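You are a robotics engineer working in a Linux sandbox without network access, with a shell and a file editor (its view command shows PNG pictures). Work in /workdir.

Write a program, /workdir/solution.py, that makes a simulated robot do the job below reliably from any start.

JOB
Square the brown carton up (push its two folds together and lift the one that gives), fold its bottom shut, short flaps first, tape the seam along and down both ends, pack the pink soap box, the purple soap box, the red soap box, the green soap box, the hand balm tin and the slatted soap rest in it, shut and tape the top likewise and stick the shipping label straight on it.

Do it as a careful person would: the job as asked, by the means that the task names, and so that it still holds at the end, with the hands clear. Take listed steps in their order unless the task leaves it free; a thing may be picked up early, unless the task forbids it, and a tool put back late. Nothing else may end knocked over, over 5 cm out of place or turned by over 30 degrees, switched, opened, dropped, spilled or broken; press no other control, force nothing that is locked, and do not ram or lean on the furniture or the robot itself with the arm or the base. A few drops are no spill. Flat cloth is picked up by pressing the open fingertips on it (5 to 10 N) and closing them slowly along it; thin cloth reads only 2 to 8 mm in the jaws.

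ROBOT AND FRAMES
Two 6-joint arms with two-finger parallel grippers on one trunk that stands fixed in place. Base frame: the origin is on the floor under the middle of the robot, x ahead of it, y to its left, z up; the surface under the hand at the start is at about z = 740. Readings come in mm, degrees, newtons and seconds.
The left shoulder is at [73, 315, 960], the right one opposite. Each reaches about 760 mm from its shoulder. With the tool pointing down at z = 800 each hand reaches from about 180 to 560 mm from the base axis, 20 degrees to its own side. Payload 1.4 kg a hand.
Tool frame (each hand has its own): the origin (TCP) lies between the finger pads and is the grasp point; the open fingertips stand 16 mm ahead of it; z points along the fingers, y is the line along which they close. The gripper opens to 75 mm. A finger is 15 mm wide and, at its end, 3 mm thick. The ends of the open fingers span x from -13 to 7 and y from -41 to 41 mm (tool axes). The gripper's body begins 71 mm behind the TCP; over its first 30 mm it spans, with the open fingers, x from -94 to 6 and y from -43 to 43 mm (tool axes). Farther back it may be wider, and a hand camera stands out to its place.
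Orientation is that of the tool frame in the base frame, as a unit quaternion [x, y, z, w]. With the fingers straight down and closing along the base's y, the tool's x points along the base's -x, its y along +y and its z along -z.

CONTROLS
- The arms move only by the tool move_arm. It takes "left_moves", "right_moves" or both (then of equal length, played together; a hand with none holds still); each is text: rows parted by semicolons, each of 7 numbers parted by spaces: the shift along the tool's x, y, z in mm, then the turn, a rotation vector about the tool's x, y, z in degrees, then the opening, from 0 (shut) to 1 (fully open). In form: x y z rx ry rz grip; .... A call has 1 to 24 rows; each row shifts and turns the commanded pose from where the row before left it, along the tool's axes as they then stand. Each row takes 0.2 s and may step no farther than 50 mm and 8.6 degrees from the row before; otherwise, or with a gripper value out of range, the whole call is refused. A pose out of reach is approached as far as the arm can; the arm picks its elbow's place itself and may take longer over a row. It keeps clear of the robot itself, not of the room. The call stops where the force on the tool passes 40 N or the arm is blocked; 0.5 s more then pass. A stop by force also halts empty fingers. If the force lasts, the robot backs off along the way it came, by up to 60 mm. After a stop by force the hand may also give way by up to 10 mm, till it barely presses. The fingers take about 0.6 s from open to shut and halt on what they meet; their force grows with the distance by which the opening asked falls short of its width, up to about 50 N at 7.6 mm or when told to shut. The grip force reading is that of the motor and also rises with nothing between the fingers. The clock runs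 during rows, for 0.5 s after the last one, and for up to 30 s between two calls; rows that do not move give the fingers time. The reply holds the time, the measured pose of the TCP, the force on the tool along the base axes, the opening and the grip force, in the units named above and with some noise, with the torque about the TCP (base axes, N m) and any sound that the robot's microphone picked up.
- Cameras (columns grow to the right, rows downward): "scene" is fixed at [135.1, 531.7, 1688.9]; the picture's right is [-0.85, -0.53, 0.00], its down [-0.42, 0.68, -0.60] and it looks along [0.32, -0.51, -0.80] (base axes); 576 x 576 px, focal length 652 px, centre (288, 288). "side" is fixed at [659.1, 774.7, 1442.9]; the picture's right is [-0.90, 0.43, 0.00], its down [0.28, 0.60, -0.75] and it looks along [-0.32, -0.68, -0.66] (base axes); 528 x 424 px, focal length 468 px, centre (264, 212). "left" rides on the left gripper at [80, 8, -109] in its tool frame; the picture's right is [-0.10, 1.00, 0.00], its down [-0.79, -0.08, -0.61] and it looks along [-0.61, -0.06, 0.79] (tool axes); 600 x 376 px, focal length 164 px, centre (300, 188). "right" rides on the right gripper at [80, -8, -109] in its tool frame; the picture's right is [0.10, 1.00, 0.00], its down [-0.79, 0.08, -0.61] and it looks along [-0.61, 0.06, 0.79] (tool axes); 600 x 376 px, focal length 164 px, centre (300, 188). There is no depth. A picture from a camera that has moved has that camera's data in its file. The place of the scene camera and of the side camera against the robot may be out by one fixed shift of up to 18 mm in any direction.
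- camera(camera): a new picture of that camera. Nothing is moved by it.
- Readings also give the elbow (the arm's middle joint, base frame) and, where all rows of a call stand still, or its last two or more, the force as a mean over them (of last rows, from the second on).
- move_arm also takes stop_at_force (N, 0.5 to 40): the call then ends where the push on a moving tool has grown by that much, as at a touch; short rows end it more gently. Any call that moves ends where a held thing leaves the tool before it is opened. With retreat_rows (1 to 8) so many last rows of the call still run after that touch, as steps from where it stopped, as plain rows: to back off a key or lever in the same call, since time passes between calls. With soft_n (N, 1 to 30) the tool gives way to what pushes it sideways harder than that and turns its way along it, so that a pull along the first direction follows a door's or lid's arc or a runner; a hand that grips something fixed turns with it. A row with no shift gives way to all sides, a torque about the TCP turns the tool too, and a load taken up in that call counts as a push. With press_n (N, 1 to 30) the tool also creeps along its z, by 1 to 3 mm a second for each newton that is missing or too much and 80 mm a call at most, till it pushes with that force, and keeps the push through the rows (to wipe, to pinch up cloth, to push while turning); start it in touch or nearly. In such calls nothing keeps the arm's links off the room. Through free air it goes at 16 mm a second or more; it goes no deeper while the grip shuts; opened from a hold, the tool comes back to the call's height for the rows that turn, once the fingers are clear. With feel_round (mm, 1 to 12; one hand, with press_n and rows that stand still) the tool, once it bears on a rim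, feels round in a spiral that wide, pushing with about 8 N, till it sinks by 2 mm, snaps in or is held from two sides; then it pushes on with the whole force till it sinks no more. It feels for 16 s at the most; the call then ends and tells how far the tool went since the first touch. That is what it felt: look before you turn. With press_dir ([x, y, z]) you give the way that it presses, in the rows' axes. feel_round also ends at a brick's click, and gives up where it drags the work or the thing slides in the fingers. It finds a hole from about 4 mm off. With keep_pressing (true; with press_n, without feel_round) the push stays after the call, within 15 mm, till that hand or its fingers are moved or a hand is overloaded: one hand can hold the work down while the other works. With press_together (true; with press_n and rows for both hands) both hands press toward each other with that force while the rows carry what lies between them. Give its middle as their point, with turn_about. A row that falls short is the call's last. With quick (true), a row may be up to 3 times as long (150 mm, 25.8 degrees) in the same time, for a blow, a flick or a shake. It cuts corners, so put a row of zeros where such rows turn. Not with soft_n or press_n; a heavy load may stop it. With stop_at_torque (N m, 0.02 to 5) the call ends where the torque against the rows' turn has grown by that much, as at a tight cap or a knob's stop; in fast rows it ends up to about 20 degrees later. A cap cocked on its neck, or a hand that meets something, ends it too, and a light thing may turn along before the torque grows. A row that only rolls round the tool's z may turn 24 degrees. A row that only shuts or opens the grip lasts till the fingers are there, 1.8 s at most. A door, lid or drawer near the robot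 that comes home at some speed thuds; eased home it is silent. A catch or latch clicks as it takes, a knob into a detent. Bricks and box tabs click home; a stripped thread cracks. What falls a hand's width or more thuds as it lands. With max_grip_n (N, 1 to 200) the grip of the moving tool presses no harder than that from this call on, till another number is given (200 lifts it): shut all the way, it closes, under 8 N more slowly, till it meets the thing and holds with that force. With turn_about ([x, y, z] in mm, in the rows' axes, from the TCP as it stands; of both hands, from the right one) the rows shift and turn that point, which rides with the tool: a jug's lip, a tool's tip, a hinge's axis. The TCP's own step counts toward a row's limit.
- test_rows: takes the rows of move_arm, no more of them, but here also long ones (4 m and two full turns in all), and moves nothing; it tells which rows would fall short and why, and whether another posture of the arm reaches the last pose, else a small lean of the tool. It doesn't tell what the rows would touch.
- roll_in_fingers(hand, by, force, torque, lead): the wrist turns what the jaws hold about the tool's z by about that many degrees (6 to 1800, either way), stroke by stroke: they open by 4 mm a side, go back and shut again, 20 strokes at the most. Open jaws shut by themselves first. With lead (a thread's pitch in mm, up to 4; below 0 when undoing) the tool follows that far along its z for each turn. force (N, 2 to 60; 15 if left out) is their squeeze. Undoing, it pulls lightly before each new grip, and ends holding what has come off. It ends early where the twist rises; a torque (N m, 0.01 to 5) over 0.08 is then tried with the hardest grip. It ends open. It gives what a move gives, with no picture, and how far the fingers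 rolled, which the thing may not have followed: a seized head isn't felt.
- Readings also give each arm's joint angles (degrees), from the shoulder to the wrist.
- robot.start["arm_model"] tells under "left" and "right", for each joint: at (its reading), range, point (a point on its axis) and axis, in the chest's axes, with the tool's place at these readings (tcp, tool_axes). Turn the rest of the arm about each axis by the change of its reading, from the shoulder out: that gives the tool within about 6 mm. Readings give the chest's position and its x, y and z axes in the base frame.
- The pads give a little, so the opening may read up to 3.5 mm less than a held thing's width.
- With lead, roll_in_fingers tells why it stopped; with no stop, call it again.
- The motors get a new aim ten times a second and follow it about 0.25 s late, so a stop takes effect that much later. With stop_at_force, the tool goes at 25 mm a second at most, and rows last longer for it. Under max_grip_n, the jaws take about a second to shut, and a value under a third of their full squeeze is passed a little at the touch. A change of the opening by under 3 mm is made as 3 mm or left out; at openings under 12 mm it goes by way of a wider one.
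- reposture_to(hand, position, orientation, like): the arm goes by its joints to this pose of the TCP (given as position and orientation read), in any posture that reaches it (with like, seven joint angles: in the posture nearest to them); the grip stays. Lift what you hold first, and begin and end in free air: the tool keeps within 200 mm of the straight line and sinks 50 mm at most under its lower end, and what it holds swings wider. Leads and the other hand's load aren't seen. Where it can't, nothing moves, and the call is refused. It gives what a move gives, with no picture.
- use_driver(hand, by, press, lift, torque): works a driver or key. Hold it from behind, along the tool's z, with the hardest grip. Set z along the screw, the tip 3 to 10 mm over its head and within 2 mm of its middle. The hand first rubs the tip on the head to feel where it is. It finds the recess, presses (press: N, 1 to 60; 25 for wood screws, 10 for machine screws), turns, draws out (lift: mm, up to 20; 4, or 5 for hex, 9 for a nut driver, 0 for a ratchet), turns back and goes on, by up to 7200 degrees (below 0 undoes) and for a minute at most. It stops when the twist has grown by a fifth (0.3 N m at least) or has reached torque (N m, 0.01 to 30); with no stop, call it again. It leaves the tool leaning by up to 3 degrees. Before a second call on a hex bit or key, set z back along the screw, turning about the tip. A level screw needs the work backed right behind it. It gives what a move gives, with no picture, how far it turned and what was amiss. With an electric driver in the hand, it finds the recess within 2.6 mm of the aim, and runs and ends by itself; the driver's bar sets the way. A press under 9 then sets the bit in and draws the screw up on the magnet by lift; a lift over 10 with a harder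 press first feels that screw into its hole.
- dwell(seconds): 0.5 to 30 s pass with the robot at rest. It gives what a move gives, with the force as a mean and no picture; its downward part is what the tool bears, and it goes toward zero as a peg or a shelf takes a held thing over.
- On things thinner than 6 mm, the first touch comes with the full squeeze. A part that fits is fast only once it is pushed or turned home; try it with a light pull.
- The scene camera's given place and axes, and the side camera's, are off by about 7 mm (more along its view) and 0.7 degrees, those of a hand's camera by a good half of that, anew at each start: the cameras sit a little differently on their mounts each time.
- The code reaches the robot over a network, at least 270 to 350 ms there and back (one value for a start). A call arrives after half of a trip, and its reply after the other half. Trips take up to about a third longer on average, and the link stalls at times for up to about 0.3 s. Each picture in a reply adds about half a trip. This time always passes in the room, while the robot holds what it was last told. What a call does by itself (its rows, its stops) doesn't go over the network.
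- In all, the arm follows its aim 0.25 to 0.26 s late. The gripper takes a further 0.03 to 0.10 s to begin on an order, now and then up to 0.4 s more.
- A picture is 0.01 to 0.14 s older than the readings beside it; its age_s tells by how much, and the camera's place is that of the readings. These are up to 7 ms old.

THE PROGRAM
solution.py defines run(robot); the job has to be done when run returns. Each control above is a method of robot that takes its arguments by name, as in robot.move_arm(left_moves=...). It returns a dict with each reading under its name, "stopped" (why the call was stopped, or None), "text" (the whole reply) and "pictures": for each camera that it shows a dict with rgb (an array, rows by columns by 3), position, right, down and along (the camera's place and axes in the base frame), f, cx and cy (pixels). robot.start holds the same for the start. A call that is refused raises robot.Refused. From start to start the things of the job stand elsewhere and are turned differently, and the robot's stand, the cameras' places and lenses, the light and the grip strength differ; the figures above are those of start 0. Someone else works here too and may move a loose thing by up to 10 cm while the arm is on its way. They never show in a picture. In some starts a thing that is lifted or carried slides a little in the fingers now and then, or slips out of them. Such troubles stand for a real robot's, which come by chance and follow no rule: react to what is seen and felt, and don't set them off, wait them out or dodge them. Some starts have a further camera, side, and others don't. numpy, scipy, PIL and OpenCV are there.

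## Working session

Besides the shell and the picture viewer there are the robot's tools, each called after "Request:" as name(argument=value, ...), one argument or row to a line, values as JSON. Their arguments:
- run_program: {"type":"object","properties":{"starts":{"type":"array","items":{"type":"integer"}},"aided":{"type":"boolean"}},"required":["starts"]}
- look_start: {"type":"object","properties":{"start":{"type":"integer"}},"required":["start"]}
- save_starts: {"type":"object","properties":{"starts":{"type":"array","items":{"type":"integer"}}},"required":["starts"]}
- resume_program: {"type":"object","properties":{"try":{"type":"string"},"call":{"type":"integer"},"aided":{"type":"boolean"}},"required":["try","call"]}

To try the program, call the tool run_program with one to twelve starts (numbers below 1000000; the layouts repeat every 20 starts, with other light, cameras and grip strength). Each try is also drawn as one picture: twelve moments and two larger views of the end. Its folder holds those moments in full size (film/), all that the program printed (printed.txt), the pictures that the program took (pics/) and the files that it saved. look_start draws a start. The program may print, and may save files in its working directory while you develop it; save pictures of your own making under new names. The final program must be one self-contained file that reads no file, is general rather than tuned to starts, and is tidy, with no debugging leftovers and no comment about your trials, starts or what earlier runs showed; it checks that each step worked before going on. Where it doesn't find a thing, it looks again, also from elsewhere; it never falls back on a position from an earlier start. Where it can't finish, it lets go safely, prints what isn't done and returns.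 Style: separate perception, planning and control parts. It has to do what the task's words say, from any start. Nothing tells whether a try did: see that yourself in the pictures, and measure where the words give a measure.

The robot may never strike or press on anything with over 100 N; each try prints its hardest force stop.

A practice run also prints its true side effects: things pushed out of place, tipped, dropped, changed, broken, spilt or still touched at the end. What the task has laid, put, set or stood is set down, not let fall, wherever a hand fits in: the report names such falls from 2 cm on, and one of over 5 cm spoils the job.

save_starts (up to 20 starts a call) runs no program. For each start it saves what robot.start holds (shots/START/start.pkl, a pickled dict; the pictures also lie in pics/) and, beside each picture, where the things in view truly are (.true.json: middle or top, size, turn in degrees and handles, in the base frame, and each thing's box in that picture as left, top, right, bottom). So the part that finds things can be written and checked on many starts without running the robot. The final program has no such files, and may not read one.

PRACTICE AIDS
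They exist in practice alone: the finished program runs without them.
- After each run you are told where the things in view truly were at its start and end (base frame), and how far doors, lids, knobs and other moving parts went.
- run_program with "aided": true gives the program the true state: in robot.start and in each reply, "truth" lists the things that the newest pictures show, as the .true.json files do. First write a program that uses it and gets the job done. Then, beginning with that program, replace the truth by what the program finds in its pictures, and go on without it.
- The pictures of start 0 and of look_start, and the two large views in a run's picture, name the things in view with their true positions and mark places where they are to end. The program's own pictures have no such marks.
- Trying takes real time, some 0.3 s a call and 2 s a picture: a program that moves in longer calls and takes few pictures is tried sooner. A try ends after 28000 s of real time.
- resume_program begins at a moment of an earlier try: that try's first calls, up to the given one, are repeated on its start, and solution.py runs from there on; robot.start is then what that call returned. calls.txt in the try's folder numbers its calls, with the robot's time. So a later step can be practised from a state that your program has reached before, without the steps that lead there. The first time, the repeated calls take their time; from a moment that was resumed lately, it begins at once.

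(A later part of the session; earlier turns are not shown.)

```bash
cd /workdir && ls && wc -l src/*
```

```text
__pycache__
base.py
dev
dry.py
exp.py
exp0.py
kin.py
lg
lib1.py
mk
old
pics
rs
runs
sh
shots
solution.py
src
start0
tmp
tools.py
   104 src/a_geometry.py
   156 src/b_arm.py
   182 src/c_things.py
   268 src/d_vision.py
   123 src/e_find.py
    54 src/f_plan.py
   398 src/g_poses.py
   102 src/h_arms.py
   110 src/i_cell.py
   262 src/j_steps.py
   241 src/k_steps.py
   118 src/y_dev.py
  2118 total
```

```bash
cd /workdir && cat src/a_geometry.py src/b_arm.py src/c_things.py
```

```text
import functools
import itertools
import math

import cv2
import numpy as np
from scipy.spatial.distance import cdist
from scipy.spatial.transform import Rotation

# --------------------------------------------------------------------------------------
# Geometry (mm, degrees, newtons; base frame unless said otherwise)
# --------------------------------------------------------------------------------------
X, Y, Z = np.eye(3)
SIDE = {"left": 1, "right": -1}
HANDS = tuple(SIDE)


def vec(*v):
    return np.array(v, float)


def unit(v):
    return np.asarray(v, float) / np.linalg.norm(v)


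def sin(deg):
    return math.sin(math.radians(deg))


def cos(deg):
    return math.cos(math.radians(deg))


def wrap(deg, period=360.0):
    return (deg + period / 2) % period - period / 2


def rot(axis, deg):
    """The turn about a unit axis."""
    return cv2.Rodrigues(axis * math.radians(deg))[0]


def rotvec(R):
    return np.degrees(Rotation.from_matrix(R).as_rotvec())


def from_rotvec(v):
    return cv2.Rodrigues(np.radians(np.asarray(v, float)))[0]


def heading(v):
    return math.degrees(math.atan2(v[1], v[0]))


def cross_matrix(v):
    return np.array([[0, -v[2], v[1]], [v[2], 0, -v[0]], [-v[1], v[0], 0]], float)


DOWN = np.diag([-1.0, 1.0, -1.0])


class Pose:
    """A rigid placement. pose @ other chains two of them, pose(x, y, z) places a point."""

    def __init__(self, p=(0, 0, 0), R=None):
        self.p = np.array(p, float)
        self.R = np.eye(3) if R is None else np.array(R, float)

    def __matmul__(self, other):
        return Pose(self.p + self.R @ other.p, self.R @ other.R)

    def __call__(self, *point):
        return self.apply(vec(*point))

    def apply(self, points):
        return np.asarray(points, float) @ self.R.T + self.p

    def inv(self):
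        return Pose(-self.R.T @ self.p, self.R.T)

    def shifted(self, by):
        return Pose(self.p + by, self.R)

    def turned(self, R, about):
        return Pose(about + R @ (self.p - about), R @ self.R)

    def toward(self, other, part):
        turn = from_rotvec(rotvec(self.R.T @ other.R) * part)
        return Pose(self.p + (other.p - self.p) * part, self.R @ turn)

    @property
    def yaw(self):
        return heading(self.R[:, 0])


def upright(p, yaw):
    return Pose(p, rot(Z, yaw))


def apart(a, b, reach=150.0):
    """About how far a point within reach of the origin moves between two poses."""
    return np.linalg.norm(a.p - b.p) + reach * math.radians(np.linalg.norm(rotvec(a.R.T @ b.R)))


# --------------------------------------------------------------------------------------
# The arms' build
# --------------------------------------------------------------------------------------
SHOULDER_OUT, UPPER_ARM, FOREARM, FOREARM_RISE, WRIST_LINK = 20.0, 264.0, 245.0, 60.0, 74.0
TCP_FROM_WRIST = vec(44, 0, 166)
HAND_MASS_CENTRE = vec(-40, 0, -100)
FINGERTIP = 16.0
FULL_OPENING = 75.0
# azimuth, shoulder, elbow, wrist pitch, wrist swing, roll
JOINT_LOW = vec(-140, -88, 2, -86, -88, -118)
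JOINT_HIGH = vec(140, 118, 175, 86, 88, 118)
JOINT_STIFFNESS = vec(300, 300, 300, 15, 14, 11)  # N m per radian
WRIST_SAG = vec(0, 0, 0, 0.0037, 0.0037, 0)  # degrees per mm of the hand's lever
TOOL_AT_ZERO = np.array([[0, 0, 1], [0, 1, 0], [-1, 0, 0]], float)


def other(hand):
    return HANDS[1 - HANDS.index(hand)]


def arm_base(hand):
    return vec(60, 300 * SIDE[hand], 960)


def joints_for(hand, pose, longer=0.0):
    """The joint angles that give this tool pose, or None beyond the arm's length."""
    wrist = pose.apply(-TCP_FROM_WRIST) - arm_base(hand)
    azimuth = heading(wrist)
    R = rot(Z, -azimuth) @ pose.R
    swing = np.degrees(np.arcsin(max(-1, min(1, R[1, 2]))))
    pitch = heading((R[0, 2], -R[2, 2]))
    out = math.hypot(*wrist[:2]) - SHOULDER_OUT - longer - WRIST_LINK * cos(pitch)
    up = wrist[2] + WRIST_LINK * sin(pitch)
    fore, span = math.hypot(FOREARM, FOREARM_RISE), math.hypot(out, up)
    if not 40 < span < UPPER_ARM + fore - 3:
        return None
    bend = math.acos((UPPER_ARM ** 2 + span ** 2 - fore ** 2) / (2 * UPPER_ARM * span))
    upper = heading((out, up)) + math.degrees(bend)
    lower = heading((out - UPPER_ARM * cos(upper), up - UPPER_ARM * sin(upper)))
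    lower -= heading((FOREARM, FOREARM_RISE))
    roll = heading(((rot(Y, pitch) @ rot(Z, swing) @ TOOL_AT_ZERO).T @ R)[:, 0])
    return vec(azimuth, 90 - upper, upper - lower, pitch + lower, swing, roll)


def arm_chain(hand, q, longer=0.0):
    """The tool pose, and a point and the direction of each joint's axis."""
    p, R = arm_base(hand), np.eye(3)
    links = (((0, 0, 0), Z, q[0]), ((SHOULDER_OUT + longer, 0, 0), Y, q[1] - 90), ((UPPER_ARM, 0, 0), Y, q[2]),
             ((FOREARM, 0, FOREARM_RISE), Y, q[3]), ((WRIST_LINK, 0, 0), Z, q[4]), ((0, 0, 0), X, q[5]))
    points, axes = np.empty((2, 6, 3))
    for i, (offset, axis, angle) in enumerate(links):
        p, R = p + R @ offset, R @ rot(axis, angle)
        points[i], axes[i] = p, R @ axis
    R = R @ TOOL_AT_ZERO
    return Pose(p + R @ TCP_FROM_WRIST, R), points, axes


def joint_torques(points, axes, force, at):
    """The torque (N mm) that a force at a point puts on each joint."""
    return ((at - points) @ cross_matrix(force) * axes).sum(axis=1)


class Arm:
    """An arm as it truly stands. Its readings are off by small errors that calibration finds:
    six joint offsets, the tool's shift in a middling pose, the base's tilt, the length, the camera's mount."""

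    SPREAD = vec(0.3, 0.4, 0.4, 2.2, 2.2, 2.8, 2.5, 2.5, 5, 0.3, 0.3, 1, 3.5, 3.5, 8, 0.3, 0.3, 0.3)

    def __init__(self, hand, given_mount, errors=None):
        self.hand, self.given_mount = hand, given_mount
        self.errors = np.zeros(len(self.SPREAD)) if errors is None else errors
        side = SIDE[hand]
        usual = vec(0, 0.45, 0, 0, 0, 0, 0.5, -1.5 * side, -3.8, 0.2 * side, -0.5, -2.5, 0, 0, 0, 0, 0, 0)
        self.offsets, shift, tilt, (self.longer,), mount = np.split(usual + self.errors, (6, 9, 11, 12))
        self.mount = given_mount @ Pose(mount[:3], from_rotvec(mount[3:]))
        middling = Pose((380, 300 * side, 850), DOWN)
        drift = arm_chain(hand, joints_for(hand, middling) + self.offsets)[0].p - middling.p
        self.stand = Pose(shift - drift).turned(from_rotvec((*tilt, 0)), arm_base(hand))
        self.unstand = self.stand.inv()

    def _slack(self, q):
        pose, points, axes = arm_chain(self.hand, q)
        return self.offsets + WRIST_SAG * joint_torques(points, axes, -Z, pose.apply(HAND_MASS_CENTRE))

    def at(self, q):
        """Where the tool truly is at these joint readings."""
        return self.stand @ arm_chain(self.hand, q + self._slack(q), self.longer)[0]

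    def joints(self, pose):
        """The joint readings at which the tool truly has this pose, or None beyond the arm's length."""
        q = joints_for(self.hand, self.unstand @ pose, self.longer)
        return None if q is None else q - self._slack(q)

    def true(self, read):
        q = joints_for(self.hand, read)
        return read if q is None else self.at(q)

    def to_read(self, pose):
        q = self.joints(pose)
        return pose if q is None else arm_chain(self.hand, np.clip(q, JOINT_LOW, JOINT_HIGH))[0]

    def margin(self, pose):
        """Degrees left to the nearest joint stop; below zero where the pose is out of reach."""
        q = self.joints(pose)
        return -99.0 if q is None else min((q - JOINT_LOW).min(), (JOINT_HIGH - q).min())


def under_load(hand, pose, *loads):
    """What to aim at so that the soft arm rests at pose while it exerts loads: (force, point)."""
    q = joints_for(hand, pose)
    if q is None:
        return pose
    _, points, axes = arm_chain(hand, q)
    torque = sum(joint_torques(points, axes, force, at) for force, at in loads) / 1000
    return arm_chain(hand, q + np.degrees(torque / JOINT_STIFFNESS))[0]


def tip_pose(point, R, tip=(0, 0, FINGERTIP)):
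    """The tool pose that puts the middle between the fingertips, or another spot of the tool, at this point."""
    return Pose(point - R @ tip, R)


@functools.cache
def hand_balls(opening):
    """Balls (x, y, z, radius) in the tool frame that cover a hand; the first three cover its camera."""
    balls = [(82, 0, -112, 20), (45, 0, -109, 9), (15, 0, -109, 9), (-44, 0, -120, 33), (-44, 0, -160, 36)]
    balls += [(x, y, -86, 18) for x in (-79, -56, -32, -9) for y in (-28, 0, 28)]
    for side in (1, -1):
        for x, y, z, r in ((2, 1.5, 13, 3), (-7, 1.5, 13, 3), (1, 3, 0, 6), (-11, 3, 0, 6), (-2, 6, -20, 9),
                           (-22, 6, -20, 9), (-5, 11, -44, 13), (-32, 11, -44, 13), (-8, 12, -62, 13),
                           (-45, 12, -62, 13), (-82, 10, -64, 12)):
            balls.append((x, side * (opening / 2 + y), z, r))
    return np.array(balls, float)


def placed(pose, balls):
    balls = np.reshape(balls, (-1, 4))
    return np.c_[pose.apply(balls[:, :3]), balls[:, 3]]


def arm_balls(hand, pose, opening):
    """Balls in the base frame that cover the hand, the wrist and the forearm."""
    balls = placed(pose, hand_balls(round(opening)))
    q = joints_for(hand, pose)
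    if q is None:
        return balls
    _, points, axes = arm_chain(hand, q)
    wrist = [(*(points[4] + 54 * axes[4]), 33), (*points[3], 48), (*points[2], 55)]
    fore = [(*(points[2] + (points[3] - points[2]) * part), 42) for part in (0.25, 0.5, 0.75)]
    return np.vstack([balls, wrist, fore])


def ball_gap(a, b):
    return (cdist(a[:, :3], b[:, :3]) - a[:, None, 3] - b[None, :, 3]).min()


# --------------------------------------------------------------------------------------
# The things of the job
# --------------------------------------------------------------------------------------
TABLE = 740.0
SHEET_LEAN = 32.0


class Solid:
    """A box, or a drum round its z axis. stuff says how it looks; without stuff it only hides and hinders."""

    def __init__(self, pose, size, stuff=None, drum=False):
        self.pose, self.size, self.stuff, self.drum = pose, np.array(size, float), stuff, drum


class Solids:
    """Several solids, stacked for quick questions."""

    def __init__(self, solids):
        self.R = np.array([s.pose.R for s in solids])
        self.p = np.array([s.pose.p for s in solids])
        self.half = np.array([s.size for s in solids]) / 2
        self.drums = np.array([s.drum for s in solids])

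    def gaps(self, balls):
        """The distance from each solid to the nearest ball."""
        local = np.abs((balls[None, :, :3] - self.p[:, None]) @ self.R)
        local[self.drums, :, :2] = np.linalg.norm(local[self.drums, :, :2], axis=2, keepdims=True) * (1, 0)
        beyond = local - self.half[:, None]
        distance = np.linalg.norm(np.maximum(beyond, 0), axis=2) + np.minimum(beyond.max(axis=2), 0)
        return (distance - balls[:, 3]).min(axis=1)

    def gap(self, balls):
        return self.gaps(balls).min()

    def hits(self, origin, rays):
        """How far along each ray (in ray lengths) each solid is met."""
        start = (origin - self.p)[:, None] @ self.R
        ahead = rays[None] @ self.R + 1e-9
        a, b = (-self.half[:, None] - start) / ahead, (self.half[:, None] - start) / ahead
        near, far = np.minimum(a, b).max(axis=2), np.maximum(a, b).min(axis=2)
        return np.where((near < far) & (near > 0), near, np.inf)


class Room:
    """What stands where: the solids and the pose of each thing, by name."""

    def __init__(self):
        self.poses = {}
        self.solids = {"table": [Solid(Pose((500, 0, TABLE - 50)), (1400, 2400, 100))],
                       "robot": [Solid(Pose((20, 0, 800)), (268, 760, 116)), Solid(Pose((0, 0, 1200)), (60, 60, 700))]
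                       + [Solid(Pose(arm_base(hand) - 60 * Z), (110, 110, 120), drum=True) for hand in HANDS]}

    def put(self, name, pose, solids=None):
        self.poses[name] = pose
        self.solids[name] = SHAPES[name](pose) if solids is None else solids

    def remove(self, name):
        self.solids.pop(name, None)

    def without(self, *names):
        return [solid for name, solids in self.solids.items() if name not in names for solid in solids]

    def obstacles(self, *but):
        return Solids(self.without(*but))


# The carton's own frame lies in the middle of the squared tube: x across the seam, y along it, z through it.
CARD = 3.5
HALF_WIDTH, HALF_LENGTH, FLAP = 81.7, 111.7, 80.0  # to the middle of the card
LONG_HINGE, SHORT_HINGE = 50.5, 46.5
NEAR, FAR, RIGHT, LEFT = range(4)  # the long flaps at -x and +x, the short ones at -y and +y
OPEN, SHUT = (0, 0, 0, 0), (90, 90, 90, 90)
ON_FLAPS, ON_BOTTOM = LONG_HINGE + FLAP + 0.5, LONG_HINGE + CARD / 2  # height of the middle as it stands
FLAT_SHEAR = 2.0
FOLD_LEFT, FOLD_RIGHT = 110.0, -270.0  # of the flat carton, from the middle of the wall that lies lowest


def carton_solids(middle, upper=OPEN, lower=OPEN, shear=90.0):
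    across = vec(sin(shear), -cos(shear), 0) * (HALF_WIDTH - CARD / 2)
    first = -X * (HALF_WIDTH - CARD / 2)
    along = Y * (HALF_LENGTH - CARD / 2)
    walls = ((first, 180), (first + 2 * across, 0), (first + across - along, shear + 180), (first + across + along, shear))
    solids = []
    for i, (centre, facing) in enumerate(walls):
        length, hinge = (2 * HALF_LENGTH, LONG_HINGE) if i < 2 else (2 * HALF_WIDTH, SHORT_HINGE)
        wall = middle @ upright(centre, facing) @ Pose(X * CARD / 2)
        solids.append(Solid(wall, (CARD, length, 2 * hinge), "card"))
        for end, angle in ((1, upper[i]), (-1, lower[i])):
            flap = wall @ Pose(end * hinge * Z, rot(Y, -end * angle)) @ Pose(end * FLAP / 2 * Z)
            solids.append(Solid(flap, (CARD, length - 9, FLAP), "card"))
    return solids


def lying_carton(place, shear=FLAT_SHEAR):
    """The carton on a long wall, an open end toward the robot; place is under the middle of that wall."""
    return carton_solids(place @ Pose(Z * (HALF_WIDTH + CARD / 2), np.c_[Z, Y, -X]), shear=shear)


class Carton:
    """The standing carton: its place on the table, whether it stands on open flaps, and how its upper flaps lie."""

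    def __init__(self, place, on_flaps, flaps=OPEN):
        self.place, self.on_flaps, self.flaps = place, on_flaps, tuple(flaps)
        self.middle = ON_FLAPS if on_flaps else ON_BOTTOM
        self.long_hinge, self.short_hinge = self.middle + LONG_HINGE, self.middle + SHORT_HINGE
        self.top = self.long_hinge + CARD / 2

    def at(self, place=None, flaps=None):
        return Carton(place or self.place, self.on_flaps, self.flaps if flaps is None else flaps)

    def flap(self, which, angle):
        """An upper flap's frame: origin in the middle of its crease, x out of its outer face, z toward its edge."""
        out, height = (HALF_WIDTH, self.long_hinge) if which in (NEAR, FAR) else (HALF_LENGTH, self.short_hinge)
        return self.place @ upright(height * Z, (180, 0, -90, 90)[which]) @ Pose(out * X, rot(Y, -angle))

    def solids(self):
        return carton_solids(self.place.shifted(Z * self.middle), self.flaps, OPEN if self.on_flaps else SHUT)


class CartonOnEnd(Carton):
    """The carton halfway turned over: on an end wall, its open flaps pointing along y."""

    def __init__(self, place, flaps=OPEN):
        super().__init__(place, False, flaps)
        self.middle = HALF_LENGTH + CARD / 2

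    def at(self, place=None, flaps=None):
        return CartonOnEnd(place or self.place, self.flaps if flaps is None else flaps)

    def solids(self):
        return carton_solids(self.place @ Pose(Z * self.middle, rot(X, -90)), self.flaps, SHUT)


def resting(size, stuff):
    return lambda place: [Solid(place @ Pose(Z * size[2] / 2), size, stuff)]


# The gun's frame: origin in the handle, x toward the head, z along the roller's axle (up where it lies).
BOARD = 11.0
GUN_HALF, GUN_WEIGHT, GUN_MASS_CENTRE = 29.0, 4.8, vec(124, 10, 0)
ROLL, ROLL_RADIUS = vec(130, 25.5, 0), 53.0
ROLLER, ROLLER_RADIUS = vec(232, -31.5, 0), 14.0
HANDLE_WIDTH = 24.0


def gun_solids(gun):
    return [Solid(gun @ Pose((6.5, 0, 0)), (127, HANDLE_WIDTH, 28), "red"),
            Solid(gun @ Pose(ROLL), (2 * ROLL_RADIUS, 2 * ROLL_RADIUS, 52), "tape", drum=True),
            Solid(gun @ Pose(ROLL + 26 * Z), (74, 74, 3), "red", drum=True),
            Solid(gun @ Pose((215, -24, 0)), (62, 44, 56))]


# The label's frame: origin in its middle, x along it, into the feeder.
LABEL_SIZE, FEEDER_HEIGHT = vec(114, 76, 0.3), 75.0


def feeder_solids(label):
    return [Solid(label, LABEL_SIZE, "white"),
            Solid(label @ Pose((30, 0, -FEEDER_HEIGHT / 2 - 0.5)), (110, 120, FEEDER_HEIGHT), "dark")]


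# The goods, in the order of packing. Each one's frame lies under its middle, with x along it.
SOAP, TIN, REST = (82, 54, 31), (49, 49, 24), (90, 52, 19)
GOODS = {"pink soap box": SOAP, "purple soap box": SOAP, "red soap box": SOAP, "green soap box": SOAP,
         "hand balm tin": TIN, "slatted soap rest": REST}


def tin_solids(place):
    return [Solid(place @ Pose(Z * (TIN[2] - 1)), (45, 45, 2), "white", drum=True),
            Solid(place @ Pose(Z * (TIN[2] / 2 - 1)), (TIN[0], TIN[1], TIN[2] - 2), drum=True)]


def rest_solids(place):
    return [Solid(place @ Pose((x, 0, REST[2] - 2.5)), (10, REST[1], 5), "slats") for x in range(-40, 41, 16)]


SHAPES = {name: resting(SOAP, name.split()[0]) for name in GOODS if "box" in name}
SHAPES.update({"hand balm tin": tin_solids, "slatted soap rest": rest_solids, "carton": lying_carton,
               "goods board": resting((330, 170, BOARD), "wood"), "tool board": resting((320, 250, BOARD), "wood"),
               "gun": gun_solids, "feeder": feeder_solids})
```

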